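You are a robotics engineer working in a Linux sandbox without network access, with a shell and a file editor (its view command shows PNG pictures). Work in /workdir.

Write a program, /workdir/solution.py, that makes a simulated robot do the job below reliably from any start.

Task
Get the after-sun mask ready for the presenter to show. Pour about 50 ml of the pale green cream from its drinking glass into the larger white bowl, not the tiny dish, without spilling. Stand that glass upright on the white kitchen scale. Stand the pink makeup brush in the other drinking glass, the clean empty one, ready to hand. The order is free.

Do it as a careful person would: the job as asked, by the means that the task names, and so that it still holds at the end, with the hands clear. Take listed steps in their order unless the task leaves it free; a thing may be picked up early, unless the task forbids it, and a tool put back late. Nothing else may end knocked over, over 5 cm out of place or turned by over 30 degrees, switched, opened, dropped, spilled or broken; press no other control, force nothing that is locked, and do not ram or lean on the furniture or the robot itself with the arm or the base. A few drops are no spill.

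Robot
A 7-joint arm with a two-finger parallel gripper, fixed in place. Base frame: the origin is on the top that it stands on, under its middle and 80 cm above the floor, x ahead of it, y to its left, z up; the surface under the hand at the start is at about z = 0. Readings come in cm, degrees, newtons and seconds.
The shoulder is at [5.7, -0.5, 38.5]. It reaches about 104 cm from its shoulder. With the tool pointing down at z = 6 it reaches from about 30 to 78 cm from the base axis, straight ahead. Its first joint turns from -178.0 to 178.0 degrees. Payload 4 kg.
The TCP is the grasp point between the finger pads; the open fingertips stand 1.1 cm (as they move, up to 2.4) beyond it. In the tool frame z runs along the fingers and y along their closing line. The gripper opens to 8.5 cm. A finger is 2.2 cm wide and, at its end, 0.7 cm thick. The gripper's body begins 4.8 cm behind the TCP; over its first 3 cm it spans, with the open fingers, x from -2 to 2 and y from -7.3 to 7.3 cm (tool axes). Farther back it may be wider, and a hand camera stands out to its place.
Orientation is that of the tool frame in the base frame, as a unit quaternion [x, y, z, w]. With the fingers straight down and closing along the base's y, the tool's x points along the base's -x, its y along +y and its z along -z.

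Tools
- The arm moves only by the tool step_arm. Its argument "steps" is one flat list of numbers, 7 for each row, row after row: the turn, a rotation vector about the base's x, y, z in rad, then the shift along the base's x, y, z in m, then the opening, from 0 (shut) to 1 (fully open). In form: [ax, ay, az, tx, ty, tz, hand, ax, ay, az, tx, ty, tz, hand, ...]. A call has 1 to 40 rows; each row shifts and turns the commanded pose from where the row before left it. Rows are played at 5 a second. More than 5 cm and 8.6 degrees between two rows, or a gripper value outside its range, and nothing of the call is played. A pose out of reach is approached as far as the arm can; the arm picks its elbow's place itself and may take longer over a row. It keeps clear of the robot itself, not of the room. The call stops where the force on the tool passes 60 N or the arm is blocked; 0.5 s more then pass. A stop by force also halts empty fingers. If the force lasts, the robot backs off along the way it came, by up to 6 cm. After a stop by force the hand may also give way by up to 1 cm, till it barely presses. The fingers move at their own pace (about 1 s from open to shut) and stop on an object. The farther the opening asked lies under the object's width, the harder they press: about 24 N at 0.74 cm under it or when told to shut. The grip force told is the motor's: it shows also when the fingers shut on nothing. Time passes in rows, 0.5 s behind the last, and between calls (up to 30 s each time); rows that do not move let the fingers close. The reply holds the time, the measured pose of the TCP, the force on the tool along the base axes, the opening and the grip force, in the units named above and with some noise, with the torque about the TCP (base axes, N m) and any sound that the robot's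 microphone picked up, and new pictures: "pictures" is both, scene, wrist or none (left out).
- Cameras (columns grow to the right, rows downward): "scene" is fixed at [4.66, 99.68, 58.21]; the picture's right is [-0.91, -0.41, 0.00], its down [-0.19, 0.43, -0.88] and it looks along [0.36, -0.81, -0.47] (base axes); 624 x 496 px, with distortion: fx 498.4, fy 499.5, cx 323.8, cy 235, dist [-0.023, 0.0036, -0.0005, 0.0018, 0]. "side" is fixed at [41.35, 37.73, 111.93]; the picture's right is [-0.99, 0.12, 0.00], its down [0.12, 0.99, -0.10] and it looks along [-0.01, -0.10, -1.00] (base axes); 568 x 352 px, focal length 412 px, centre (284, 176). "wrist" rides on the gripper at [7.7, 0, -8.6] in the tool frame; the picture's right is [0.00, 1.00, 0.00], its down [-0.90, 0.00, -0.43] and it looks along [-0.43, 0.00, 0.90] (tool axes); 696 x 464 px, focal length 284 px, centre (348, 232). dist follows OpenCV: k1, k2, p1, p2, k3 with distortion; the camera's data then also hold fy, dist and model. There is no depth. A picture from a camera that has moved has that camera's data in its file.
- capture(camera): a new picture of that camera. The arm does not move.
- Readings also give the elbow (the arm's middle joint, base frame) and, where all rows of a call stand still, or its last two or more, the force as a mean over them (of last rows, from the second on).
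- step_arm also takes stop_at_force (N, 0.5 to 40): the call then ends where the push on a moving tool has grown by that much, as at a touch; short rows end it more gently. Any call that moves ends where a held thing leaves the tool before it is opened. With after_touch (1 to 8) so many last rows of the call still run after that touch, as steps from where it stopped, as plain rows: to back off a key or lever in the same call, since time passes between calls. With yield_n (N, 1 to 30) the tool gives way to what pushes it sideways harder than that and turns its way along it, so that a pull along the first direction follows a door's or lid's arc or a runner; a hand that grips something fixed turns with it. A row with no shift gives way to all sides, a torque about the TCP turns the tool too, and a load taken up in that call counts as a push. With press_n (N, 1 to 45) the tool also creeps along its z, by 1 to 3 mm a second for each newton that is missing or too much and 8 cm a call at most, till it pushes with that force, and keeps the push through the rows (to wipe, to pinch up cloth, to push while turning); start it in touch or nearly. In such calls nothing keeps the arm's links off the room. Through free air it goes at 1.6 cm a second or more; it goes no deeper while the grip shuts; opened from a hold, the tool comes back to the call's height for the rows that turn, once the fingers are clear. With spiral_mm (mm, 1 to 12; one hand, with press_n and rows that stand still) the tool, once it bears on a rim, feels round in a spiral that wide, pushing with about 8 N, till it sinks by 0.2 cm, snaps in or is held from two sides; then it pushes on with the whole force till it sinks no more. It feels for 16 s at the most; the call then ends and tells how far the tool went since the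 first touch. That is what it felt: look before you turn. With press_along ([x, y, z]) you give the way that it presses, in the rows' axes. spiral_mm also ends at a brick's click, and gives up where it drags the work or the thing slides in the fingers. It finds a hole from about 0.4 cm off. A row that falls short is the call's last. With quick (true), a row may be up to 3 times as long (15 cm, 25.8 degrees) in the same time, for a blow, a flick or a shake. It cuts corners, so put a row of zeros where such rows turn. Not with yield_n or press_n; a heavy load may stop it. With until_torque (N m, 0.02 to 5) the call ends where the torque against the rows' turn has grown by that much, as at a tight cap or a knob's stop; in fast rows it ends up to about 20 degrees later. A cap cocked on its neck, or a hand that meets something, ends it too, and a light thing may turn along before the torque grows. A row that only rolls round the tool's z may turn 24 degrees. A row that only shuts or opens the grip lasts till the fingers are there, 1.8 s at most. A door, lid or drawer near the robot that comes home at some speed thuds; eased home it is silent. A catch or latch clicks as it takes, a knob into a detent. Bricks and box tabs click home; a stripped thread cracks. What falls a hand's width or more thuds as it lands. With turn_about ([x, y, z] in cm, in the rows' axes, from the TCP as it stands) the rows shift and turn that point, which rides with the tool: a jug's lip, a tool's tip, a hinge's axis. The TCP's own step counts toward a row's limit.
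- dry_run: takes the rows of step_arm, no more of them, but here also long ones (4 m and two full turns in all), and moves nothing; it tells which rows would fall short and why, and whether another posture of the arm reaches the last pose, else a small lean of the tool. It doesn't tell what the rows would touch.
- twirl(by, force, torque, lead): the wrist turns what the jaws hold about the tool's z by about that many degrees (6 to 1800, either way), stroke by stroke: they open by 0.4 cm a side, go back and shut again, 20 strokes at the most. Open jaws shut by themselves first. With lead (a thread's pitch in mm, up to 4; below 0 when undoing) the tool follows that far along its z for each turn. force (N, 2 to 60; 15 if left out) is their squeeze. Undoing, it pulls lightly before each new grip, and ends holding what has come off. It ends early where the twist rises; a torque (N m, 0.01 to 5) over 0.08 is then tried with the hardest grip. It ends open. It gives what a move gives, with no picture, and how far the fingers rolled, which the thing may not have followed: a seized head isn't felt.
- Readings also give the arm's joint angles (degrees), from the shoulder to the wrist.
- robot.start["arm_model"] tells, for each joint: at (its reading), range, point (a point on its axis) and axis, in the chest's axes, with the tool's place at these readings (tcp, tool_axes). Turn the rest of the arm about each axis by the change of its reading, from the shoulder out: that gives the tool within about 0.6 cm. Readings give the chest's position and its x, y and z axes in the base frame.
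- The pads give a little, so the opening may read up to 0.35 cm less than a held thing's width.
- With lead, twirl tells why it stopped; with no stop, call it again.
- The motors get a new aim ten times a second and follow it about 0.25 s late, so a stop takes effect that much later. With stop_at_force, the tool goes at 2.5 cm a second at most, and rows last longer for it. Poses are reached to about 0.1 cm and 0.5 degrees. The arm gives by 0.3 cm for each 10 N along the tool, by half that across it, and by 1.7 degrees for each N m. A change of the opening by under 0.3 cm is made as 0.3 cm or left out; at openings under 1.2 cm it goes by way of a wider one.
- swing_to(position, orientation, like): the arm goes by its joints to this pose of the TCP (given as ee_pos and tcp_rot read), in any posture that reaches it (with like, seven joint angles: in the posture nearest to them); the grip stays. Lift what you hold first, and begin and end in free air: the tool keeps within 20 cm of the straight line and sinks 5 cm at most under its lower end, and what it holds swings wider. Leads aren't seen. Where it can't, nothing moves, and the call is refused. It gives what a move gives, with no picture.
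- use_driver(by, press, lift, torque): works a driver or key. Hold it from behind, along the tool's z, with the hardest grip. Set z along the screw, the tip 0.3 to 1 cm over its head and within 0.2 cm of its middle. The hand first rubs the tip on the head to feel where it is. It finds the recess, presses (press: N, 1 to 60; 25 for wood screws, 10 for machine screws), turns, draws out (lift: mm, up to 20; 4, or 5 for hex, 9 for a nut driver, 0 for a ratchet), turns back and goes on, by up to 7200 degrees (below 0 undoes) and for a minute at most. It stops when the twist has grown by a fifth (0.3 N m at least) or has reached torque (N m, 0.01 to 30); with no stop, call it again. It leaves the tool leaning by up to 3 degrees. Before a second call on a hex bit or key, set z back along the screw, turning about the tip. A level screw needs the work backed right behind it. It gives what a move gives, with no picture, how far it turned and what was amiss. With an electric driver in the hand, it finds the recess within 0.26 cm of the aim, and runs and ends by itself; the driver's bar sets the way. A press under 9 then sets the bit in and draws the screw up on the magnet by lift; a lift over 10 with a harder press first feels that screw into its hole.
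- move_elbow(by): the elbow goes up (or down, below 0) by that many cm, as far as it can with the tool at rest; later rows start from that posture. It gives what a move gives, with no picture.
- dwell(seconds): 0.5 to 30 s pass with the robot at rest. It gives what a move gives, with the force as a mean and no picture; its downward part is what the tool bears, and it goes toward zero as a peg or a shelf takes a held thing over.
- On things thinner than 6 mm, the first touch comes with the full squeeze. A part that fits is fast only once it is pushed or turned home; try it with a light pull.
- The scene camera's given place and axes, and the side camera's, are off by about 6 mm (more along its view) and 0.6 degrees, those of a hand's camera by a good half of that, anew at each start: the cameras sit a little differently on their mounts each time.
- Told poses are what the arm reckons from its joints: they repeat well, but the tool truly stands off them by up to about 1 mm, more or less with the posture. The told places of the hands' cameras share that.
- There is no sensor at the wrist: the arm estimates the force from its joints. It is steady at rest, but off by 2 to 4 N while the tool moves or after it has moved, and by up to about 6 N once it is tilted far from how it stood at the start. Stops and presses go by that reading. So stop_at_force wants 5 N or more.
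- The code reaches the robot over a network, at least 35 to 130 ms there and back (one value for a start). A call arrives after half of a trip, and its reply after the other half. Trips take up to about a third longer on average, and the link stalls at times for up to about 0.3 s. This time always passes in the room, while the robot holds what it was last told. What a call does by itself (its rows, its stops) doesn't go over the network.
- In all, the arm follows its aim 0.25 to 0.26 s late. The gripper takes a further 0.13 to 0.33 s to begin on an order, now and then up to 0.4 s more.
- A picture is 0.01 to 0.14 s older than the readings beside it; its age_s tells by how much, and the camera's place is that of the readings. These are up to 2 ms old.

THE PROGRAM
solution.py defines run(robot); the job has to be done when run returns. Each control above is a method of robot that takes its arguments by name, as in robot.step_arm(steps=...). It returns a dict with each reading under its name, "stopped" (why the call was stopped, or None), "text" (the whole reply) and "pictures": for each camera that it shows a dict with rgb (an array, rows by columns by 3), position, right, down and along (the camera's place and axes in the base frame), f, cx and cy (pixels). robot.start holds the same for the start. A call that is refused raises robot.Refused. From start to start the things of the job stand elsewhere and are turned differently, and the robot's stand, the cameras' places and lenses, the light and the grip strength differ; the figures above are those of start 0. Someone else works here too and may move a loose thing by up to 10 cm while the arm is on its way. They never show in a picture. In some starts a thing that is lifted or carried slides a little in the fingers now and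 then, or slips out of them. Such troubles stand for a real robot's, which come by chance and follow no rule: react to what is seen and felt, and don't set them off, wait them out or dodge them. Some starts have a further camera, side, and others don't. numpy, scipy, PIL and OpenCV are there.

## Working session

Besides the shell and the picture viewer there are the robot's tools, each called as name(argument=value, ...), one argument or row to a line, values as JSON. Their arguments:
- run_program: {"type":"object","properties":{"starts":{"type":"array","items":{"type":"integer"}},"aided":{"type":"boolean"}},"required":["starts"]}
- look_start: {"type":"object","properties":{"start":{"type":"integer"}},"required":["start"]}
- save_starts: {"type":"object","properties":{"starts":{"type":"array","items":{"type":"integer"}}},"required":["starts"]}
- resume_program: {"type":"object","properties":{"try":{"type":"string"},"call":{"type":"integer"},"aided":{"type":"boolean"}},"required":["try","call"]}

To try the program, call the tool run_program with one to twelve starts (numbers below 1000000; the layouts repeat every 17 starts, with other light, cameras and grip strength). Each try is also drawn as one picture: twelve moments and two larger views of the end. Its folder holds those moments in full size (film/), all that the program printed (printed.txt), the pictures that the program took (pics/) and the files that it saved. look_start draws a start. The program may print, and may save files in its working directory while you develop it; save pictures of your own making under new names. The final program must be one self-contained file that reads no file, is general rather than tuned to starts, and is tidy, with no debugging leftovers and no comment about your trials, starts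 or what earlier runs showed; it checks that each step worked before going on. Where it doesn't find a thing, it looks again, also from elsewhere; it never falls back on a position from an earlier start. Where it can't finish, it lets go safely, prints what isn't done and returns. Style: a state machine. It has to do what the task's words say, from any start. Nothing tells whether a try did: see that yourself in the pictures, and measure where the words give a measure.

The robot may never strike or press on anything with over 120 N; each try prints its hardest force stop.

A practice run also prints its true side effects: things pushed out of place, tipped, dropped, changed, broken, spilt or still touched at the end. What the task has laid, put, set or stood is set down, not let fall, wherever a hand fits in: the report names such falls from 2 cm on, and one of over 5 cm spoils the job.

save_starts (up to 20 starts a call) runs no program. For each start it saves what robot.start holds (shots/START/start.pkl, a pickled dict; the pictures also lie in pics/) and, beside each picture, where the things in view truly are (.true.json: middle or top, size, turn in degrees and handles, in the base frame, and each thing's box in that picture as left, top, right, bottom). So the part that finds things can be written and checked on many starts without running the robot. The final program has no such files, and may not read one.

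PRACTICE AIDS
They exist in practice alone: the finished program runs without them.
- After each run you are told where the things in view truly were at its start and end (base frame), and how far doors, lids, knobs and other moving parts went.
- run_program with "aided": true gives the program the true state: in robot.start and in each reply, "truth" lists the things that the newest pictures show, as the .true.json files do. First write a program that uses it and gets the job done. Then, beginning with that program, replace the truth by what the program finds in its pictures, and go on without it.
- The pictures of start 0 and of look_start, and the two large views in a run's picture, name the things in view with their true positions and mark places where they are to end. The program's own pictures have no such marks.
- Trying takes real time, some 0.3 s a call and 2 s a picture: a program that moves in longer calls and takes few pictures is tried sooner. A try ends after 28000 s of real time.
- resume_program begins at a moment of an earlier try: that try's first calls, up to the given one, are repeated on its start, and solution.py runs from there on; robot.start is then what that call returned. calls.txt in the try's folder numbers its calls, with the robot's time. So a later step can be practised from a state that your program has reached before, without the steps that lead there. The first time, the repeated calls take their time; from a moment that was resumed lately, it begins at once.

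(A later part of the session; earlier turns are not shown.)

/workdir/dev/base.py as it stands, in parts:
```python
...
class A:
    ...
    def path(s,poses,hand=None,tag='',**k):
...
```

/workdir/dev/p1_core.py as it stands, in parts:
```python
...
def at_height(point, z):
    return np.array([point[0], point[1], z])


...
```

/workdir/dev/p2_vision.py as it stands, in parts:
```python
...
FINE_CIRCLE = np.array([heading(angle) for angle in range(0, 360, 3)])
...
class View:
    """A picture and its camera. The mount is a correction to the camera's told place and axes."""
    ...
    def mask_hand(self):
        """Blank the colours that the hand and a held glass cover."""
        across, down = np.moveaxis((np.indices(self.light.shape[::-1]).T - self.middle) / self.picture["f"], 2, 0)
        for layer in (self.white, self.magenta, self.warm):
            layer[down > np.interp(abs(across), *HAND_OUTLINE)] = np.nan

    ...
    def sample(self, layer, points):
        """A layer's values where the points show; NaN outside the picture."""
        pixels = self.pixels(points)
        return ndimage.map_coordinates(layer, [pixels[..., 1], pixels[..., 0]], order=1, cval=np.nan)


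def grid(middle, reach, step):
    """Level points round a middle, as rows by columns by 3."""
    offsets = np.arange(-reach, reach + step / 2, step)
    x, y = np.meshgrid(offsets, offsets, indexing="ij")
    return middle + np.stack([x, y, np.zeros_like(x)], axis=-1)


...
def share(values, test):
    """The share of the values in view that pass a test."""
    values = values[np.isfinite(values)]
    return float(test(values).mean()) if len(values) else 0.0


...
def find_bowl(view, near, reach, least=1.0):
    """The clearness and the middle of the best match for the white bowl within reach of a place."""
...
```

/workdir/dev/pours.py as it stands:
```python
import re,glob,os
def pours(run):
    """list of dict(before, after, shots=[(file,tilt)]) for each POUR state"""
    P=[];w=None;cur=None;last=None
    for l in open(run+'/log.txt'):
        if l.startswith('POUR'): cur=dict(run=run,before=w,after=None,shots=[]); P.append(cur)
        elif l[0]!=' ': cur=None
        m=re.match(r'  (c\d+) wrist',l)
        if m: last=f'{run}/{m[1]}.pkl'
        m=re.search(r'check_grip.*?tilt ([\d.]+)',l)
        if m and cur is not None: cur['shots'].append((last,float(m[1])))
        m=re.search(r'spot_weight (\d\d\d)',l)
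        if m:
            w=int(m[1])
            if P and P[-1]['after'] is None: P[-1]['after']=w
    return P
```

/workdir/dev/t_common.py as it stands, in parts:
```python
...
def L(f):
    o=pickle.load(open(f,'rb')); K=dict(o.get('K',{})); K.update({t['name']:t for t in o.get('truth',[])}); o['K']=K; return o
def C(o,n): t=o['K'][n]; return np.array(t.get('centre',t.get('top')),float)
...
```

```bash
cd /workdir; cat dev/p2_vision.py
```

```text
# ---------------------------------------------------------------- seeing

RIM_RADIUS, RIM_HEIGHT, RIM_ROUNDING = 3.87, 9.07, 0.1  # of the dark line that a glass's rim shows
SCALE_HALF_SIZE = np.array([11.0, 8.5])  # the scale's x runs from its middle to its display
PAN_PLACE, DISPLAY_PLACE, BUTTON_PLACE = np.array([[-1.8, 0.0], [8.2, 0.0], [8.6, 5.5]])
HANDLE_LENGTH = 9.5
MOUNT_DOUBT = np.array([0.3, 0.3, 0.6, 0.3, 0.3, 0.3])
FINE_CIRCLE = np.array([heading(angle) for angle in range(0, 360, 3)])
CIRCLE = FINE_CIRCLE[::3]

# The upper outline of the hand and a held glass in the wrist picture, as slopes: across and down.
HAND_OUTLINE = [0.0, 0.3, 0.52, 0.55, 0.9, 1.3], [-0.3, -0.2, 0.0, 0.22, 0.29, 0.66]

# The display's digits 0 to 9, ten columns each: '#' is ink and '+' is half ink.
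DIGIT_SHAPES = """
...++#+.......+++......++++.....++#++.........++....++++++.....++##+....+++++++....++++......+##+...
..######+...+####....+######+..+######.......###+..+######+...+#####+..+#######+.+######+...######+.
.+##+.###..+#####....###++###.+##+.+##+.....+###+..+##.......+##+.+#+....+++###+.###..+##..###++###.
.##+...##.....###....++...+##..+....##+.....####+..+#+.......+#+............+##..##+..+##..##+...##+
.##....##+....###.........+##.......##+....+#+##+..###.......##+............##+..##+..+##..##....##+
.##....##+....###.........##+.....+##+....+#+.##+..#######...##++##+.......+##....##++##+..##+...##+
.##....##+....###........###.....+###+....#+..##+..+##++###..###+####......##+....######...+##++####
.##....##+....###......+###.......++##...##...##+.......+##+.##+..+##+....###....+##+.+##...#######+
.##....##+....+##.....+##+..........+##.+##+.+###........###.##....###....##+....##+...##+......+##+
.##+...##.....###....+##+......+....+##.+########+.......###.##+...###...+##....+##....##+.......##+
.+##..+##.....###....###+.....+##...###......+###..+#+..+##+.+##..+##+...###....+##+..+##+..++..+##.
..######+...+#####+.+#######+..#######+.......##+..+#######...#######....##+.....###++###...######+.
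...####+...++#####++.+######+...+###++........+#....+####+.....+###+.....##+......+####+....+####+..
"""
DIGIT_WIDTH = 1.08


class View:
    """A picture and its camera. The mount is a correction to the camera's told place and axes."""

    def __init__(self, picture, mount):
        self.picture, self.mount = picture, mount
        self.told_axes = np.array([picture[name] for name in ("right", "down", "along")], float)
        smooth = cv2.GaussianBlur(np.asarray(picture["rgb"], np.float32), (0, 0), 0.7)
        red, green, blue = channels = np.moveaxis(np.log(smooth + 8.0), 2, 0)
        self.light = channels.mean(axis=0)
        self.white = 2 * channels.min(axis=0) - channels.max(axis=0)
        self.magenta = red + blue - 2 * green
        self.warm = red - blue

    @property
    def position(self):
        return self.picture["position"] + self.mount[:3] @ self.told_axes

    @property
    def axes(self):
        return Rotation.from_rotvec(self.mount[3:], degrees=True).as_matrix() @ self.told_axes

    @property
    def middle(self):
        return np.array([self.picture["cx"], self.picture["cy"]])

    def mask_hand(self):
        """Blank the colours that the hand and a held glass cover."""
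        across, down = np.moveaxis((np.indices(self.light.shape[::-1]).T - self.middle) / self.picture["f"], 2, 0)
        for layer in (self.white, self.magenta, self.warm):
            layer[down > np.interp(abs(across), *HAND_OUTLINE)] = np.nan

    def pixels(self, points):
        local = (points - self.position) @ self.axes.T
        slopes = local[..., :2] / np.maximum(local[..., 2:], 1e-3)
        if "dist" in self.picture:
            slopes *= 1.0 + self.picture["dist"][0] * np.minimum((slopes ** 2).sum(axis=-1, keepdims=True), 1.0)
        return self.middle + self.picture["f"] * slopes

    def rays(self, pixels):
        axes = self.axes
        return (pixels - self.middle) / self.picture["f"] @ axes[:2] + axes[2]

    def on_plane(self, pixels, origin, normal=UP):
        rays, position = self.rays(pixels), self.position
        return position + rays * ((origin - position) @ normal / (rays @ normal))[..., None]

    def sample(self, layer, points):
        """A layer's values where the points show; NaN outside the picture."""
        pixels = self.pixels(points)
        return ndimage.map_coordinates(layer, [pixels[..., 1], pixels[..., 0]], order=1, cval=np.nan)


def grid(middle, reach, step):
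    """Level points round a middle, as rows by columns by 3."""
    offsets = np.arange(-reach, reach + step / 2, step)
    x, y = np.meshgrid(offsets, offsets, indexing="ij")
    return middle + np.stack([x, y, np.zeros_like(x)], axis=-1)


def disc(middle, radius):
    points = grid(middle, radius, radius / 6).reshape(-1, 3)
    return points[np.linalg.norm(points - middle, axis=1) <= radius]


def apart(a, b):
    return float(np.linalg.norm(np.asarray(a)[:2] - np.asarray(b)[:2]))


def share(values, test):
    """The share of the values in view that pass a test."""
    values = values[np.isfinite(values)]
    return float(test(values).mean()) if len(values) else 0.0


def clearest(matches, least):
    """The thing of the best of some matches (clearness, thing); None unless it is at least that clear."""
    clearness, thing = max(matches, key=lambda match: match[0])
    return thing if clearness >= least else None


def cream_share(view, middle, radius):
    return share(view.sample(view.magenta, disc(middle, radius)), lambda magenta: magenta < -0.1)


def rim_contrast(view, middles, outward):
    """By how much a supposed rim is darker than what lies on both sides of it."""
    inner, *band, outer = (view.sample(view.light, middles + outward * (RIM_RADIUS + out))
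                           for out in (-0.42, -0.09, 0.0, 0.09, 0.42))
    return np.nan_to_num(np.minimum(inner, outer) - np.min(band, axis=0))


def rim_score(view, middles, outward=CIRCLE):
    """How much of a dark rim shows round each of the middles, from 0 to 1."""
    return np.clip(rim_contrast(view, middles[..., None, :], outward) / 0.15, 0.0, 1.0).mean(axis=-1)


def rim_pixels(view, middle, outward, reach):
    """The pixels of the dark line that runs within reach of a supposed rim."""
    offsets = np.arange(-reach, reach, 0.02)
    profiles = view.sample(view.light, middle + outward[:, None] * (RIM_RADIUS + np.arange(
        -reach - 0.6, reach + 0.6, 0.02))[:, None])
    profiles = ndimage.gaussian_filter1d(profiles, 4.0, axis=1, truncate=2.0)
    left, centre, right = (profiles[:, first:first + len(offsets)] for first in (12, 30, 48))
    depth = np.nan_to_num(np.where(np.minimum(left, right) > centre, (left + right) / 2 - centre, 0.0))
    points = middle + outward * (RIM_RADIUS + offsets[depth.argmax(axis=1)])[:, None]
    return view.pixels(points[depth.max(axis=1) > 0.05])


def rim_misfit(view, pixels, middle, normal=UP):
    return np.linalg.norm(view.on_plane(pixels, middle, normal) - middle, axis=-1) - RIM_RADIUS


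def solve(residuals, guess):
    return optimize.least_squares(residuals, guess, loss="soft_l1").x


def find_rims(view, near, base, reach):
    """The middles of the rims of upright glasses within reach of a place, the clearest first."""
    places = grid(at_height(near, base + RIM_HEIGHT), reach, 0.25)
    scores = rim_score(view, places, CIRCLE[::5])
    likely = scores > 0.35
    scores[likely] = rim_score(view, places[likely])
    peaks = (scores == ndimage.maximum_filter(scores, 17)) & (scores > 0.52)
    return list(places[peaks][np.argsort(-scores[peaks])])


def far_rim_shows(view, middle, azimuth):
    """Whether a rim shows where it should, in the gaps between the fingers and the held brush."""
    middles = middle + np.arange(-0.6, 0.6, 0.05)[:, None, None] * heading(azimuth)
    outward = np.array([heading(azimuth + angle) for angle in range(-40, 41, 2)])
    beside = np.array([middles + outward * (RIM_RADIUS + out) for out in (-0.42, 0.42)])
    free = ((view.sample(view.light, beside) > 4.5) & (view.sample(view.magenta, beside) < 0.16)).all(axis=0)
    hits = (free & (rim_contrast(view, middles, outward) > 0.2)).sum(axis=1)
    return bool((hits / np.maximum(free.sum(axis=1), 6)).max() > 0.7)


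class Rim:
    """The rim of a standing glass, with the sightings (view, pixels) that show it at this place."""

    def __init__(self, middle):
        self.middle, self.sightings = np.array(middle, float), []

    @property
    def base(self):
        return self.middle[2] - RIM_HEIGHT

    def has_cream(self):
        inside = at_height(self.middle, self.base + 3.0)
        return max(cream_share(view, inside, 2.0) for view, _ in self.sightings) > 0.3


class Eye:
    """The cameras. The wrist camera's mount is corrected so that the sightings of each standing glass agree."""

    def __init__(self, robot):
        self.robot = robot
        self.mount = np.zeros(6)
        self.rims = []

    def look(self):
        return View(self.robot.capture(camera="wrist")["pictures"]["wrist"], self.mount)

    def look_from_afar(self):
        return View(self.robot.capture(camera="scene")["pictures"]["scene"], np.zeros(6))

    def note(self, view, middle, known, tolerance):
        """Book a sighting to the one of the known rims that stands there, or to a new one, and return it."""
        rim = next((rim for rim in known if np.linalg.norm(rim.middle - middle) < tolerance), Rim(middle))
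        if rim not in self.rims:
            self.rims.append(rim)
        rim.sightings.append((view, rim_pixels(view, middle, CIRCLE, 0.35)))
        return rim

    def adjust(self):
        def residuals(values):
            self.mount[:] = values[:6]
            for rim, place in zip(self.rims, values[6:].reshape(-1, 2)):
                rim.middle[:2] = place
            return np.concatenate([self.mount / MOUNT_DOUBT] + [
                rim_misfit(view, pixels, rim.middle) / 0.12 for rim in self.rims for view, pixels in rim.sightings])
        residuals(solve(residuals, np.concatenate([self.mount] + [rim.middle[:2] for rim in self.rims])))


def rim_edge_pixels(view, middle, outward, reach):
    """The pixels of a close rim's outer edge: the sharpest step with an even background beyond it."""
    radii = RIM_RADIUS + RIM_ROUNDING + np.arange(-reach, reach, 0.01)
    inside, *beyond = (view.sample(view.light, middle + outward[:, None] * (radii + out)[:, None])
                       for out in (-0.04, 0.04, 0.1, 0.16))
    steps = np.nan_to_num(abs(beyond[0] - inside) / (0.05 + np.ptp(beyond, axis=0)))
    points = middle + outward * radii[steps.argmax(axis=1), None]
    return view.pixels(points[steps.max(axis=1) > 1.5])


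def rim_edge_misfit(view, pixels, middle, normal):
    outward, rays = view.on_plane(pixels, middle, normal) - middle, view.rays(pixels)
    radii = np.linalg.norm(outward, axis=1)
    slant = np.hypot(1.0, (rays * outward).sum(axis=1) / radii / (rays @ normal))
    return (radii - RIM_RADIUS) / slant - RIM_ROUNDING


def fit_held_rim(view, pose, guess):
    """The middle and axis, in the tool frame, of the rim of the glass in the fingers; None if none shows."""
    position, rotation = pose

    def placed(shift, pivot, roll=0.0):
        turned = rotation @ Rotation.from_rotvec([roll, pivot, 0.0], degrees=True).as_matrix() @ guess.frame
        return position + (guess.rim + shift) @ rotation.T, turned

    def residuals(values, pixels, doubt):
        middle, turned = placed(values[:3], *values[3:])
        return np.append(rim_edge_misfit(view, pixels, middle, turned[:, 2]) / doubt, values[4])

    shifts = grid(np.zeros(3), 3.0, 0.15).reshape(-1, 3)[:, [0, 2, 1]]
    starts, fits = [], []
    for pivot in range(-28, 21, 4):
        middles, turned = placed(shifts, pivot)
        scores = rim_score(view, middles, CIRCLE @ turned.T)
        starts.append((scores.max(), *shifts[scores.argmax()], pivot, 0.0))
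    for _, *values in sorted(starts)[-6:]:
        for reach in (0.4, 0.25, 0.12):
            middle, turned = placed(values[:3], *values[3:])
            sighting = rim_edge_pixels(view, middle, FINE_CIRCLE @ turned.T, reach), reach / 8
            values = optimize.least_squares(residuals, values, loss="cauchy", args=sighting,
                                            bounds=([-9, -9, -9, -29, -9], [9, 9, 9, 22, 9])).x
        fits.append(((abs(residuals(values, *sighting)) < 2).sum() / len(FINE_CIRCLE), *values))
    clearness, *shift, pivot, _ = max(fits)
    if clearness < 0.45:
        return None
    return guess.rim + shift, turn(np.array([0.0, 1.0, 0.0]), pivot) @ guess.axis


def whiter_inside(view, inner, outer, least=1.0):
    """How clearly the inner points are whiter than their outer partners, from 0 to 1.

    The pairs in view count for the whole as long as they make up the least share.
    """
    whiter = view.sample(view.white, inner) - view.sample(view.white, outer)
    paler = view.sample(view.warm, outer) - view.sample(view.warm, inner)
    steps = np.clip(np.maximum(whiter, paler) / 0.2, -1.0, 1.0)
    return np.nansum(steps, axis=-1) / np.maximum(np.isfinite(steps).sum(axis=-1), least * steps.shape[-1])


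def find_bowl(view, near, reach, least=1.0):
    """The clearness and the middle of the best match for the white bowl within reach of a place."""
    middle = at_height(near, BOWL_HEIGHT)
    for span, step, margin, ring in ((reach, 0.6, 0.55, CIRCLE), (0.8, 0.1, 0.25, FINE_CIRCLE)):
        places = grid(middle, span, step).reshape(-1, 1, 3)
        scores = whiter_inside(view, *(places + ring * (BOWL_RADIUS + out) for out in (-margin, margin)), least)
        middle = places[scores.argmax(), 0]
    wall = view.sample(view.warm, middle + CIRCLE * (BOWL_RADIUS - 1.0))
    return scores.max() * share(wall, lambda warm: abs(warm) < 0.22), middle


class Scale:
    """Where the kitchen scale stands."""

    def __init__(self, middle, azimuth):
        self.middle, self.azimuth = middle, azimuth

    def points(self, local):
        return self.middle + np.asarray(local) @ [heading(self.azimuth), heading(self.azimuth + 90)]

    @property
    def pan(self):
        return self.points(PAN_PLACE)

    def covers(self, point):
        local = [(point - self.middle) @ heading(self.azimuth + angle) for angle in (0, 90)]
        return bool((np.abs(local) < SCALE_HALF_SIZE).all())


def scale_score(view, middles, azimuth, margin):
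    """How well a white slab with a dark button shows round each of the middles."""
    spread = np.linspace(-0.75, 0.75, 7)
    edge = np.array([point for side in (-1, 1) for along in spread for point in ((side, along), (along, side))])
    outward = np.trunc(edge)
    scale = Scale(middles[:, None], azimuth)
    outline = whiter_inside(view, *(scale.points(edge * SCALE_HALF_SIZE + outward * out) for out in (-margin, margin)))
    ring = CIRCLE[::5, :2]
    button = whiter_inside(view, scale.points(BUTTON_PLACE + 1.5 * ring), scale.points(BUTTON_PLACE + 0.6 * ring))
    face = view.sample(view.warm, scale.points(edge * SCALE_HALF_SIZE * 0.7))
    return (0.7 * outline + 0.3 * button) * (1.0 - (abs(face) > 0.22).mean(axis=-1))


def find_scale(view, near, reach):
    """The clearness and the place of the best match for the scale within reach of a place."""
    places = grid(at_height(near, SCALE_HEIGHT), reach, 1.0).reshape(-1, 3)
    places = places[abs(view.sample(view.warm, places)) < 0.3] if reach > 20 else places
    score, scale = 0.0, Scale(at_height(near, SCALE_HEIGHT), 0.0)
    for turns, margin in ((range(0, 360, 10), 1.0), (range(-8, 9, 2), 0.7)):
        if len(places):
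            azimuths = [scale.azimuth + angle for angle in turns]
            scores = np.array([scale_score(view, places, azimuth, margin) for azimuth in azimuths])
            way, place = np.unravel_index(scores.argmax(), scores.shape)
            score, scale = scores.max(), Scale(places[place], azimuths[way])
            places = grid(scale.middle, 1.2, 0.2).reshape(-1, 3)
    return score, scale


def read_grams(view, scale):
    """The three-digit number on the scale's display; None if it can't be read with certainty."""
    ink = np.array([[".+#".index(mark) for mark in row] for row in DIGIT_SHAPES.split()], np.float32)
    ink = cv2.GaussianBlur(np.kron(np.pad(ink, ((1, 1), (0, 0))), np.ones((3, 3), np.float32)), (0, 0), 1.8)
    shapes, pitch = np.hsplit(ink, 10), ink.shape[1] // 10
    local = grid(np.zeros(3), 3.8, DIGIT_WIDTH / pitch)[55:-55, :, :2]
    readings = []
    for skew in range(-6, 7, 2):
        face = view.sample(view.light, Scale(scale.points(DISPLAY_PLACE), scale.azimuth + skew).points(local))
        face = -np.exp(np.nan_to_num(face, nan=5.0)).astype(np.float32)
        matches = np.array([ndimage.maximum_filter(cv2.matchTemplate(face, shape, cv2.TM_CCOEFF_NORMED), (3, 7))
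                            for shape in shapes])
        cells = np.array([matches[:, :, k * pitch:matches.shape[2] - (2 - k) * pitch] for k in range(3)])
        worst = cells.max(axis=1).min(axis=0)
        row, column = np.unravel_index(worst.argmax(), worst.shape)
        readings.append(cells[:, :, row, column])
    best = max(readings, key=lambda matches: matches.max(axis=1).sum())
    ranked = np.sort(best, axis=1)
    if ranked[:, -1].min() < 0.82 or (ranked[:, -1] - ranked[:, -2]).min() < 0.05:
        return None
    return int(best.argmax(axis=1) @ [100, 10, 1])


def is_pink(view, points):
    """Which of the points have the colour of the brush's handle."""
    magenta, warm, light = (view.sample(layer, points) for layer in (view.magenta, view.warm, view.light))
    return (magenta > 0.16) & (magenta < 0.9) & (warm > 0.0) & (warm < 0.45) & (light > 4.0)


def pink_patches(view, points, gap):
    """Masks over a grid of points, one for each pink patch."""
    pink = ndimage.binary_opening(is_pink(view, points))
    labels, count = ndimage.label(ndimage.binary_closing(pink, iterations=gap))
    return [labels == label for label in range(1, count + 1) if (labels == label).sum() > 150]


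def find_brush(view, near, reach):
    """The end of the handle and the azimuth toward the bristles of a lying brush; None if none shows."""
    plane = grid(at_height(near, BRUSH_AXIS_HEIGHT), reach + HANDLE_LENGTH, 0.12)
    best = (0.6, None)
    for patch in pink_patches(view, plane, 3):
        points = plane[patch]
        middle = points.mean(axis=0)
        along = np.linalg.svd(points - middle, full_matrices=False)[2][0]
        length, width = (np.ptp(np.percentile(points @ way, [1, 99])) for way in (along, np.cross(UP, along)))
        if not (6.0 < length < 11.0 and 0.8 < width < 2.0 and np.median(view.sample(view.warm, points)) < 0.39):
            continue
        shade = np.median(view.sample(view.light, points)) - 0.5
        for way in (along, -along):
            collar = middle + way * np.percentile((points - middle) @ way, 99.5)
            ferrule, bristles = disc(collar + 1.5 * way, 0.6), disc(collar + 5.2 * way, 1.0)
            dark = share(view.sample(view.light, bristles), lambda light: light < shade)
            brown = share(view.sample(view.warm, bristles), lambda warm: warm > 0.06)
            gold = share(view.sample(view.magenta, ferrule), lambda magenta: magenta < -0.04)
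            if dark * (brown + gold) > best[0]:
                best = (dark * (brown + gold), (collar - HANDLE_LENGTH * way, azimuth_of(way)))
    return best[1]


def fit_held_brush(view, pose, guess):
    """The handle's end and the axis, in the tool frame, of the brush in the fingers; None if it isn't there."""
    position, rotation = pose
    along, across = np.meshgrid(np.arange(-7.0, 13.0, 0.06), np.arange(-2.0, 2.01, 0.06), indexing="ij")
    plane = position + (guess.tip + along[..., None] * guess.axis + across[..., None] * guess.frame[:, 1]) @ rotation.T
    patches = pink_patches(view, plane, 4)
    if not patches:
        return None
    patch = max(patches, key=np.sum)
    points, along = plane[patch], along[patch]
    camera = (view.position - position) @ rotation
    rays = [unit((points[end].mean(axis=0) - position) @ rotation - camera)
            for end in (along < along.min() + 0.3, along > along.max() - 0.4)]
    expected = guess.tip, guess.tip + (HANDLE_LENGTH - 0.3) * guess.axis

    def ends(distances):
        return [camera + ray * distance for ray, distance in zip(rays, distances)]

    def residuals(distances):
        tip, collar = ends(distances)
        return np.concatenate([[(np.linalg.norm(collar - tip) - HANDLE_LENGTH + 0.3) / 0.3],
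                               (tip - expected[0]) / 3.0, (collar - expected[1]) / 0.6])
    tip, collar = ends(solve(residuals, [np.linalg.norm(end - camera) for end in expected]))
    return tip, unit(collar - tip)


def find_tall_things(scene, views, near, reach):
    """Posts (x, y, radius, top) where a vivid colour shows over the table both from the side and from above."""
    from_side = ndimage.maximum_filter(scene.magenta * (scene.light > 3.6), 9)
    places = grid(at_height(near, 0.0), reach, 1.0)
    tops = np.zeros(places.shape[:2])
    for height in np.arange(6.0, 23.0, 1.0):
        points = places + height * UP
        magenta, light = (np.array([view.sample(getattr(view, name), points) for view in views])
                          for name in ("magenta", "light"))
        plain = (magenta < 0.4) & (light > 4.6)
        tops[(scene.sample(from_side, points) > 0.6) & (magenta > 0.6).any(axis=0) & ~plain.any(axis=0)] = height
    tall = (tops > 0) & (tops == ndimage.maximum_filter(tops, 3))
    return [(*place[:2], 2.5, top) for place, top in zip(places[tall], tops[tall])]
```

```bash
cd /workdir; cat dev/p3_plan.py
```

```text
# ---------------------------------------------------------------- planning

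GLASS_LEAN = 65.0       # the fingers' lean from straight down while they hold the glass upright
GRIP_BELOW_RIM = 3.25
APPROACH = 8.0          # the last stretch to a grasp, along the fingers
CARRY_RIM_HEIGHT = GLASS_HEIGHT + 11.5
LIP_ANGLE = 70.0        # where the cream leaves the rim: this far round from the side away from the hand
LIP_HEIGHT = 10.5
STEEPEST_TILT = 128.0
BRUSH_GRIP = 10.8       # from the handle's end to the middle of the ferrule
BRUSH_OPENING = 3.5
BRUSH_REST_LEAN = 28.0
CAMERA_PLACE, CAMERA_LEAN = np.array([7.7, 0.0, -8.6]), 25.5

# Spheres (x, y, z, radius) in the tool frame that cover the hand behind the fingers, and its camera.
HAND_SPHERES = np.array([
    [0, 5.2, -6.5, 2.1], [0, -5.2, -6.5, 2.1], [0, 4.5, -9, 2.1], [0, -4.5, -9, 2.1], [0, 0, -7, 2.1],
    [0, 0, -11, 4.1], [0, 0, -15, 4.2], [-4.2, 0, -11, 2.0], [-4.2, 0, -13, 2.0],
    [7.9, 0, -9.8, 2.3], [5.5, 0, -12, 1.8], [5.5, 3, -19, 2.4], [5.5, -3, -19, 2.4],
    [0, 0, -20, 4.3], [0, 0, -25, 4.5], [0, 0, -31, 5.8]], float)
PLATE_MIDDLE, PLATE_HALF_SIZE, PLATE_TOP = np.array([1.5, 3.8]), np.array([10.8, 17.5]), 10.0
ROBOT_POSTS = [(6.0, 0.0, 5.5, 44.0), (-5.0, 16.5, 4.5, 150.0)]


def finger_spheres(width):
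    y, reach = width / 2, 1.1 + 1.3 * (1 - (width / FULL_OPENING) ** 2)
    return np.array([[x, side * (y + out), reach - back, radius] for side in (-1, 1) for x in (-0.6, 0.6)
                     for out, back, radius in ((0.4, 0.5, 0.5), (0.6, 2.2, 0.7), (1.1, 4.2, 1.1))])


def clearance(poses, spheres, posts):
    """The least gap between the tool's spheres and the robot's stand or upright posts (x, y, radius, top)."""
    points = np.concatenate([position + spheres[:, :3] @ rotation.T for position, rotation in poses])
    posts = np.vstack([ROBOT_POSTS, *posts])
    aside = np.linalg.norm(points[:, None, :2] - posts[None, :, :2], axis=2) - posts[:, 2]
    off_plate = np.abs(points[:, :2] - PLATE_MIDDLE) - PLATE_HALF_SIZE
    aside = np.column_stack([aside, np.linalg.norm(np.maximum(off_plate, 0), axis=1)])
    above = points[:, 2:] - np.append(posts[:, 3], PLATE_TOP)
    gaps = np.hypot(np.maximum(aside, 0), np.maximum(above, 0)) + np.minimum(np.maximum(aside, above), 0)
    return float((gaps.min(axis=1) - np.tile(spheres[:, 3], len(poses))).min())


class Room:
    """What stands about: posts for the things of the job, and less certain ones for other tall things."""

    def __init__(self, posts, clutter):
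        self.posts, self.clutter = posts, clutter

    def crowding(self, poses, spheres):
        """A cost that grows as the tool comes close to things; infinite where it is sure to touch one."""
        sure, unsure = (clearance(poses, spheres, posts) for posts in (self.posts, self.clutter))
        if sure < 0.3:
            return math.inf
        return max(0.0, 3.5 - sure) ** 2 / 6.0 + np.clip(2.5 - unsure, 0.0, 4.0) / 6.0


def strain(poses, bend):
    """How near the poses bring the arm to the ends of its span and of its wrist joints: 0 is at ease."""
    worst = 0.0
    for pose in poses:
        joints, _, slack = posture(pose, bend)
        margins = (JOINT_LIMITS - np.abs(joints))[4:]
        worst = max(worst, (7.0 - slack) / 6.0, ((28.0 - margins) / 25.0).max())
    return worst


def choose(options):
    """The best plan of the options (crowding, strain, bother, plan)."""
    cost, plan = min((crowding + (effort ** 2 if effort < 1.3 else math.inf) + bother, plan)
                     for crowding, effort, bother, plan in options)
    if cost == math.inf:
        raise Trouble("there is no room for the hand")
    return plan


def camera_pose(place, azimuth, tilt=0.0):
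    """The tool's pose with the wrist camera at a place, looking down and by tilt toward the azimuth."""
    rotation = tool_rotation(azimuth, CAMERA_LEAN + tilt)
    return place - rotation @ CAMERA_PLACE, rotation


def pose_to_see(place):
    """A pose within easy reach from which a place on the table shows in the middle of the picture."""
    tilt = np.clip(apart(place, SHOULDER) - 52.0, -25.0, 30.0)
    back = 38.0 * math.tan(math.radians(tilt)) * heading(bearing(place))
    return camera_pose(at_height(place, 40.0) - back, bearing(place), tilt)


class HeldGlass:
    """The glass in the tool frame: the middle of its rim, and its axis from foot to rim."""

    WIDTHS = 6.9, 8.2

    def __init__(self, rim, axis):
        self.rim, self.axis = np.asarray(rim, float), unit(np.asarray(axis, float))
        ahead = unit(np.cross([0.0, -1.0, 0.0], self.axis))
        self.frame = np.column_stack([ahead, np.cross(self.axis, ahead), self.axis])

    @classmethod
    def as_planned(cls):
        axis = tool_rotation(0.0, GLASS_LEAN).T @ UP
        return cls(axis * GRIP_BELOW_RIM, axis)

    def is_firm(self):
        """Whether it sits well enough in the fingers to be poured from."""
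        ahead, _, above = self.rim @ self.frame
        return above > 1.2 and abs(ahead) < 2.0 and angle_between(self.axis, self.as_planned().axis) < 20.0

    def spheres(self):
        ring = np.array([heading(angle) for angle in range(0, 360, 30)]) @ self.frame.T
        points = [self.rim - depth * self.axis + radius * ring for depth, radius in
                  ((0.0, GLASS_RADIUS), (GLASS_HEIGHT / 2, 3.7), (GLASS_HEIGHT, GLASS_FOOT_RADIUS))]
        return np.column_stack([np.concatenate(points), np.full(36, 0.1)])

    def pose(self, rim, rotation):
        rotation = rotation @ self.frame.T
        return rim - rotation @ self.rim, rotation

    def upright(self, place, rim_height, azimuth):
        """The tool's pose with the glass upright over a place and the hand pointing along the azimuth."""
        return self.pose(at_height(place, rim_height), turn(UP, azimuth))

    def pouring(self, bowl, azimuth, side, tilt):
        """The tool's pose with the glass tipped to one side and its lip over the middle of the bowl."""
        way = heading(azimuth + side * LIP_ANGLE)
        tipping = turn(np.cross(UP, way), tilt)
        height = max(LIP_HEIGHT, LIP_HEIGHT + GLASS_HEIGHT * math.cos(math.radians(tilt)))
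        lip = at_height(bowl, height) - 0.5 * way
        return self.pose(lip - tipping @ way * GLASS_RADIUS, tipping @ turn(UP, azimuth))


def plan_glass_grasp(place, base, room):
    """The azimuth from which to take, or leave, a glass that stands at a place on a base that high."""
    hint = 40 if base > 0 else 80
    glass, spheres, options = HeldGlass.as_planned(), np.vstack([HAND_SPHERES, finger_spheres(FULL_OPENING)]), []
    for swing in range(-130, 131, 10):
        azimuth = bearing(place) + swing
        grasp = glass.upright(place, base + GLASS_HEIGHT, azimuth)
        poses = [grasp, backed(grasp, APPROACH / 2), backed(grasp, APPROACH),
                 shifted(backed(grasp, APPROACH), 14 * UP), shifted(grasp, 10 * UP)]
        options.append((room.crowding(poses, spheres), strain(poses, -1),
                        abs(swing - hint) / 300.0, azimuth))
    return choose(options)


def plan_pour(glass, bowl, room):
    """The hand's azimuth and the side to tip to."""
    spheres, options = np.vstack([HAND_SPHERES, glass.spheres()]), []
    for swing in range(-120, 121, 10):
        azimuth = bearing(bowl) + swing
        for side in (-1, 1):
            poses = [glass.pouring(bowl, azimuth, side, tilt) for tilt in np.linspace(0, STEEPEST_TILT, 9)]
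            options.append((room.crowding(poses, spheres), strain(poses, -1),
                            abs(swing - 70) / 300.0, (azimuth, side)))
    return choose(options)


def carry_path(glass, start, start_azimuth, end, end_azimuth):
    """Poses that keep the glass upright on an arc round the arm's axis."""
    reach = [np.linalg.norm(np.asarray(point)[:2] - SHOULDER[:2]) for point in (start, end)]
    first = bearing(start)
    sweep = wrapped(bearing(end) - first)
    swings = wrapped(start_azimuth - first), wrapped(end_azimuth - bearing(end))
    poses = []
    for share in np.linspace(0, 1, 7):
        direction = first + share * sweep
        place = SHOULDER + heading(direction) * np.interp(share, [0, 1], reach)
        poses.append(glass.upright(place, CARRY_RIM_HEIGHT, direction + np.interp(share, [0, 1], swings)))
    return poses


class HeldBrush:
    """The brush in the tool frame: the end of its handle, and its axis from there to the bristles."""

    WIDTHS = 0.7, 2.6

    def __init__(self, tip, axis):
        self.tip, self.axis = np.asarray(tip, float), unit(np.asarray(axis, float))
        ahead = unit(np.cross([0.0, -1.0, 0.0], self.axis))
        self.frame = np.column_stack([ahead, np.cross(self.axis, ahead), self.axis])

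    def standing(self, tip, azimuth, lean):
        """The tool's pose with the handle's end at tip and the brush leaning along the azimuth."""
        rotation = turn(UP, azimuth) @ turn(np.array([0.0, 1.0, 0.0]), lean) @ self.frame.T
        return tip - rotation @ self.tip, rotation

    def insertion(self, tumbler, azimuth):
        """Poses over the tumbler, in its mouth and at rest on its floor."""
        return [self.standing(at_height(tumbler, height) - back * heading(azimuth), azimuth, BRUSH_REST_LEAN)
                for height, back in ((GLASS_HEIGHT + 3.0, 0.0), (GLASS_HEIGHT - 1.5, 0.0),
                                     (GLASS_FLOOR + 0.3, 1.9))]


def brush_grasp(tip, azimuth, lean):
    """The tool's pose on the ferrule of a lying brush, with the camera on the bristles' side."""
    rotation = tool_rotation(azimuth, -lean)
    height = 0.35 + 2.4 * math.cos(math.radians(lean)) + 1.1 * abs(math.sin(math.radians(lean)))
    ferrule = at_height(tip, BRUSH_AXIS_HEIGHT) + BRUSH_GRIP * heading(azimuth)
    return ferrule + rotation[:, 2] * (height - BRUSH_AXIS_HEIGHT) / rotation[2, 2], rotation


def plan_brush_grasp(tip, azimuth, room):
    """The lean with which to take a lying brush."""
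    options = []
    for lean in range(-20, 21, 5):
        grasp = brush_grasp(tip, azimuth, lean)
        poses = [grasp, shifted(grasp, 4 * UP), shifted(grasp, 12 * UP)]
        slack = min(posture(pose, 1)[2] for pose in poses)
        options.append((room.crowding(poses, HAND_SPHERES), max(0.0, (7.0 - slack) / 6.0),
                        abs(lean - 10) / 100.0, lean))
    return choose(options)


def plan_brush_rest(brush, tumbler, room):
    """The azimuth along which to stand the brush in the tumbler."""
    options = []
    for swing in range(-90, 91, 10):
        azimuth = bearing(tumbler) + swing
        poses = brush.insertion(tumbler, azimuth)
        poses.append(backed(poses[-1], APPROACH))
        head = np.append(brush.tip + (BRUSH_LENGTH - 2.5) * brush.axis, 3.0)
        options.append((room.crowding(poses, np.vstack([HAND_SPHERES, head])), strain(poses, -1),
                        abs(swing - 20) / 300.0, azimuth))
    return choose(options)
```

```bash
cd /workdir; cat /tmp/v3.py 2>/dev/null | head -40; cat > /tmp/p1.py <<'E'
exec(open('/workdir/dev/t_common.py').read()); exec(open('/workdir/dev/pours.py').read())
for r in sorted(glob.glob('/workdir/runs/01[12]_start*')):
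    for p in pours(r):
        print(r.split('/')[-1], p['before'], p['after'], [(os.path.basename(f)[:-4],t) for f,t in p['shots']])
E
python3 /tmp/p1.py
```

```text
exec(open('/workdir/dev/t_common.py').read()); exec(open('/workdir/dev/pours.py').read())
rows=[]
for s,k in ((19,0),(20,0),(11,1),(11,0),(10,0),(13,0)):
    p=pours(f'/workdir/runs/012_start{s}')[k]; ims=[]
    for f,t in p['shots'][1:3]:
        im=cv2.resize(np.asarray(L(f)['pictures']['wrist']['rgb']),(696,464))[60:420,:520].copy(); im=cv2.resize(im,None,fx=.75,fy=.75,interpolation=cv2.INTER_AREA)
        cv2.putText(im,f"s{s} {p['before']}>{p['after']} t{t:.0f}",(5,18),0,.6,(255,0,0),2); ims.append(im)
    rows.append(np.hstack(ims))
cv2.imwrite('/tmp/m.png',np.hstack([np.vstack(rows[:3]),np.vstack(rows[3:])])[...,::-1])
011_start9 348 301 [('c049', 44.9), ('c051', 62.3), ('c054', 84.6)]
012_start10 350 340 [('c049', 44.7), ('c051', 62.0), ('c054', 85.2)]
012_start10 340 317 [('c085', 45.0), ('c087', 61.8), ('c090', 97.3)]
012_start10 317 317 [('c120', 44.6), ('c122', 62.2), ('c126', 104.3)]
012_start10 317 298 [('c157', 44.9), ('c159', 62.1), ('c161', 85.1), ('c164', 106.7)]
012_start11 361 348 [('c049', 45.0), ('c051', 62.0), ('c054', 80.2)]
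012_start11 348 300 [('c084', 44.9), ('c086', 61.9), ('c089', 88.6)]
012_start12 350 343 [('c053', 44.9), ('c055', 61.6), ('c058', 85.5)]
012_start12 343 320 [('c088', 44.6), ('c090', 62.2), ('c093', 97.7)]
012_start12 320 302 [('c123', 44.8), ('c125', 62.1), ('c129', 105.5)]
012_start13 343 292 [('c049', 44.8), ('c051', 61.8), ('c054', 85.3), ('c056', 84.7), ('c059', 112.8)]
012_start14 346 296 [('c101', 44.9), ('c103', 61.7), ('c106', 85.3), ('c108', 84.9), ('c111', 109.8)]
012_start15 345 294 [('c067', 44.6), ('c069', 62.2), ('c072', 84.9), ('c074', 84.8), ('c077', 110.8)]
012_start16 350 344 [('c050', 45.0), ('c052', 61.9), ('c055', 84.9)]
012_start16 344 316 [('c087', 45.0), ('c089', 62.0), ('c092', 97.9)]
012_start16 316 316 [('c122', 45.1), ('c124', 61.7), ('c128', 104.7)]
012_start16 316 301 [('c160', 44.9), ('c162', 62.1), ('c164', 84.9), ('c167', 106.7)]
012_start18 344 301 [('c049', 44.7), ('c051', 62.1), ('c054', 84.6)]
012_start18 301 301 [('c084', 43.9), ('c086', 62.0), ('c088', 84.9), ('c091', 111.8)]
012_start18 301 287 [('c122', 45.0), ('c124', 61.9), ('c126', 85.1), ('c129', 117.2)]
012_start19 362 310 [('c049', 44.1), ('c051', 62.2), ('c054', 79.9)]
012_start20 348 301 [('c049', 43.3), ('c051', 64.0), ('c054', 84.9)]
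012_start21 345 296 [('c049', 44.9), ('c051', 62.0), ('c054', 84.7), ('c056', 85.2), ('c059', 110.5)]
012_start34 364 351 [('c049', 44.7), ('c051', 62.2), ('c054', 79.3)]
012_start34 351 336 [('c084', 44.8), ('c086', 61.8), ('c089', 86.7)]
012_start34 336 336 [('c119', 44.5), ('c121', 62.2), ('c124', 92.4)]
012_start34 336 313 [('c154', 44.6), ('c156', 62.1), ('c158', 84.7), ('c161', 99.1)]
```

```bash
cd /workdir; cat > /tmp/p2.py <<'E'
exec(open('/workdir/dev/t_common.py').read()); exec(open('/workdir/dev/pours.py').read())
tiles=[]
for r in sorted(glob.glob('/workdir/runs/01[12]_start*')):
    for p in pours(r):
        f,t=p['shots'][2]; o=L(f); v=View(o['pictures']['wrist'],o['mount'])
        names=[n for n in o['K'] if 'bowl' in n]
        b=C(o,names[0])
        s,bm=find_bowl(v,b,0.6,least=0.25)
        pts=grid(at_height(b,1.5),8,0.075)
        rgb=np.asarray(o['pictures']['wrist']['rgb'],np.float32)
        im=np.nan_to_num(np.dstack([v.sample(rgb[...,k],pts) for k in range(3)])).astype(np.uint8).copy()
        c=im.shape[0]//2
        for rr in (2,3,4): cv2.circle(im,(c,c),int(rr/0.075),(255,0,0),1)
        cv2.putText(im,f"{r[-2:]} {p['before']}>{p['after']} t{t:.0f}",(3,14),0,.5,(0,0,255),1); tiles.append(im)
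print(names)
while len(tiles)%7: tiles.append(tiles[0]*0)
cv2.imwrite('/tmp/m.png',np.vstack([np.hstack(tiles[i:i+7]) for i in range(0,len(tiles),7)])[...,::-1])
E
python3 /tmp/p2.py
```

```text
['mixing bowl']
```

View /tmp/m.png

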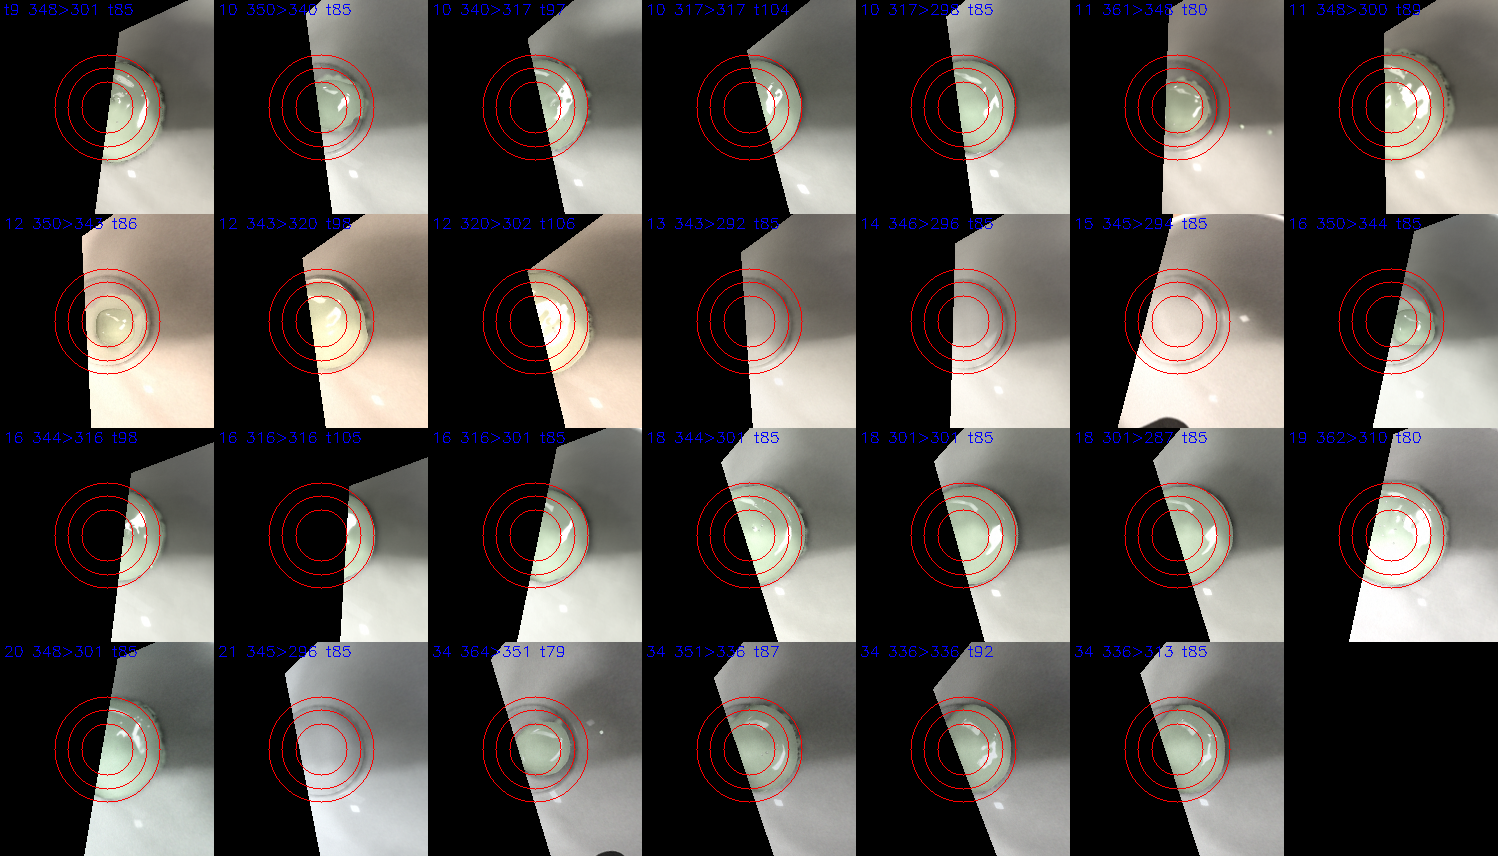

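```bash
cd /workdir; cat > /tmp/p3.py <<'E'
exec(open('/workdir/dev/t_common.py').read()); exec(open('/workdir/dev/pours.py').read())
for r in sorted(glob.glob('/workdir/runs/01[12]_start*')):
    P=pours(r); m0=P[0]['before']
    for p in P[:2]:
        f,t=p['shots'][2]; o=L(f); v=View(o['pictures']['wrist'],o['mount']); v.mask_hand()
        b=C(o,'mixing bowl')
        out=[]
        wall=np.nanmedian(v.sample(v.magenta,at_height(b,3.0)+5.4*FINE_CIRCLE))
        for rr in (2.4,2.8,3.0,3.2,3.4,3.6):
            m=v.sample(v.magenta,at_height(b,1.5)+rr*FINE_CIRCLE)
            out.append(f"{share(m,lambda m:m<-0.1):.2f}/{share(m,lambda m:m<wall-0.08):.2f}/{np.nanmedian(m)-wall:+.2f}")
        n=np.isfinite(m).mean()
        print(r[-2:],f"{m0-p['after']:3d} t{t:3.0f} n{len(p['shots'])} vis{n:.2f} wall{wall:+.2f}",*out)
E
python3 /tmp/p3.py
```

```text
t9  47 t 85 n3 vis0.48 wall-0.04 0.83/0.78/-0.15 0.76/0.74/-0.15 0.86/0.86/-0.15 1.00/1.00/-0.16 1.00/1.00/-0.17 1.00/0.97/-0.16
10  10 t 85 n3 vis0.52 wall-0.04 0.64/0.62/-0.13 0.39/0.34/-0.01 0.34/0.34/-0.01 0.37/0.32/-0.03 0.29/0.23/-0.03 0.06/0.03/-0.02
10  33 t 97 n3 vis0.46 wall-0.06 0.75/0.69/-0.14 0.81/0.81/-0.14 1.00/1.00/-0.15 1.00/1.00/-0.15 1.00/1.00/-0.15 0.95/0.89/-0.14
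11  13 t 80 n3 vis0.58 wall-0.02 0.30/0.30/-0.05 0.00/0.00/-0.01 0.00/0.00/-0.01 0.00/0.00/-0.01 0.00/0.00/-0.01 0.00/0.00/-0.01
11  61 t 89 n3 vis0.54 wall-0.04 0.75/0.73/-0.16 0.76/0.72/-0.15 0.91/0.86/-0.15 1.00/1.00/-0.15 1.00/1.00/-0.15 1.00/1.00/-0.15
12   7 t 86 n3 vis0.64 wall-0.01 0.18/0.23/-0.06 0.22/0.23/-0.05 0.15/0.17/-0.01 0.05/0.05/-0.00 0.00/0.00/-0.00 0.00/0.00/-0.01
12  30 t 98 n3 vis0.57 wall-0.02 1.00/1.00/-0.14 1.00/1.00/-0.13 0.71/0.67/-0.12 0.68/0.67/-0.11 0.63/0.63/-0.12 0.47/0.43/-0.07
13  51 t 85 n5 vis0.53 wall-0.03 0.00/0.00/-0.01 0.00/0.00/-0.01 0.00/0.00/-0.01 0.00/0.00/-0.01 0.00/0.00/-0.01 0.00/0.00/-0.01
14  50 t 85 n5 vis0.57 wall-0.03 0.00/0.00/-0.00 0.00/0.00/-0.01 0.00/0.00/-0.01 0.00/0.00/-0.01 0.00/0.00/-0.01 0.00/0.00/-0.01
15  51 t 85 n5 vis0.72 wall-0.01 0.00/0.00/+0.01 0.00/0.00/+0.00 0.00/0.00/+0.00 0.00/0.00/+0.00 0.00/0.00/-0.00 0.00/0.00/-0.01
16   6 t 85 n3 vis0.47 wall-0.05 0.65/0.64/-0.12 0.53/0.47/-0.07 0.40/0.37/-0.02 0.39/0.33/-0.03 0.35/0.26/-0.04 0.09/0.04/-0.02
16  34 t 98 n3 vis0.39 wall-0.06 0.82/0.74/-0.16 0.81/0.79/-0.15 0.86/0.84/-0.15 1.00/1.00/-0.16 1.00/1.00/-0.16 0.98/0.94/-0.16
18  43 t 85 n3 vis0.53 wall-0.06 0.95/0.85/-0.15 0.89/0.86/-0.15 0.89/0.88/-0.15 1.00/0.97/-0.15 1.00/1.00/-0.15 1.00/0.97/-0.15
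18  43 t 85 n4 vis0.55 wall-0.06 0.76/0.66/-0.15 0.88/0.85/-0.15 1.00/1.00/-0.15 1.00/1.00/-0.15 1.00/1.00/-0.15 0.97/0.92/-0.15
19  52 t 80 n3 vis0.62 wall-0.01 0.40/0.41/-0.03 0.46/0.48/-0.07 0.48/0.51/-0.09 0.58/0.64/-0.12 0.83/0.87/-0.14 1.00/1.00/-0.14
20  47 t 85 n3 vis0.53 wall-0.07 0.83/0.82/-0.13 0.95/0.92/-0.11 0.97/0.82/-0.13 1.00/1.00/-0.15 1.00/1.00/-0.15 1.00/0.97/-0.15
21  49 t 85 n5 vis0.65 wall-0.02 0.00/0.00/+0.00 0.00/0.00/-0.00 0.00/0.00/-0.00 0.00/0.00/-0.00 0.00/0.00/-0.01 0.00/0.00/-0.00
34  13 t 79 n3 vis0.61 wall-0.02 0.42/0.42/-0.02 0.04/0.04/+0.00 0.00/0.00/-0.00 0.00/0.00/-0.01 0.00/0.00/-0.01 0.00/0.00/-0.01
34  28 t 87 n3 vis0.57 wall-0.02 0.90/0.90/-0.16 0.93/0.93/-0.17 0.87/0.87/-0.16 0.84/0.84/-0.17 0.74/0.74/-0.16 0.52/0.52/-0.12
```

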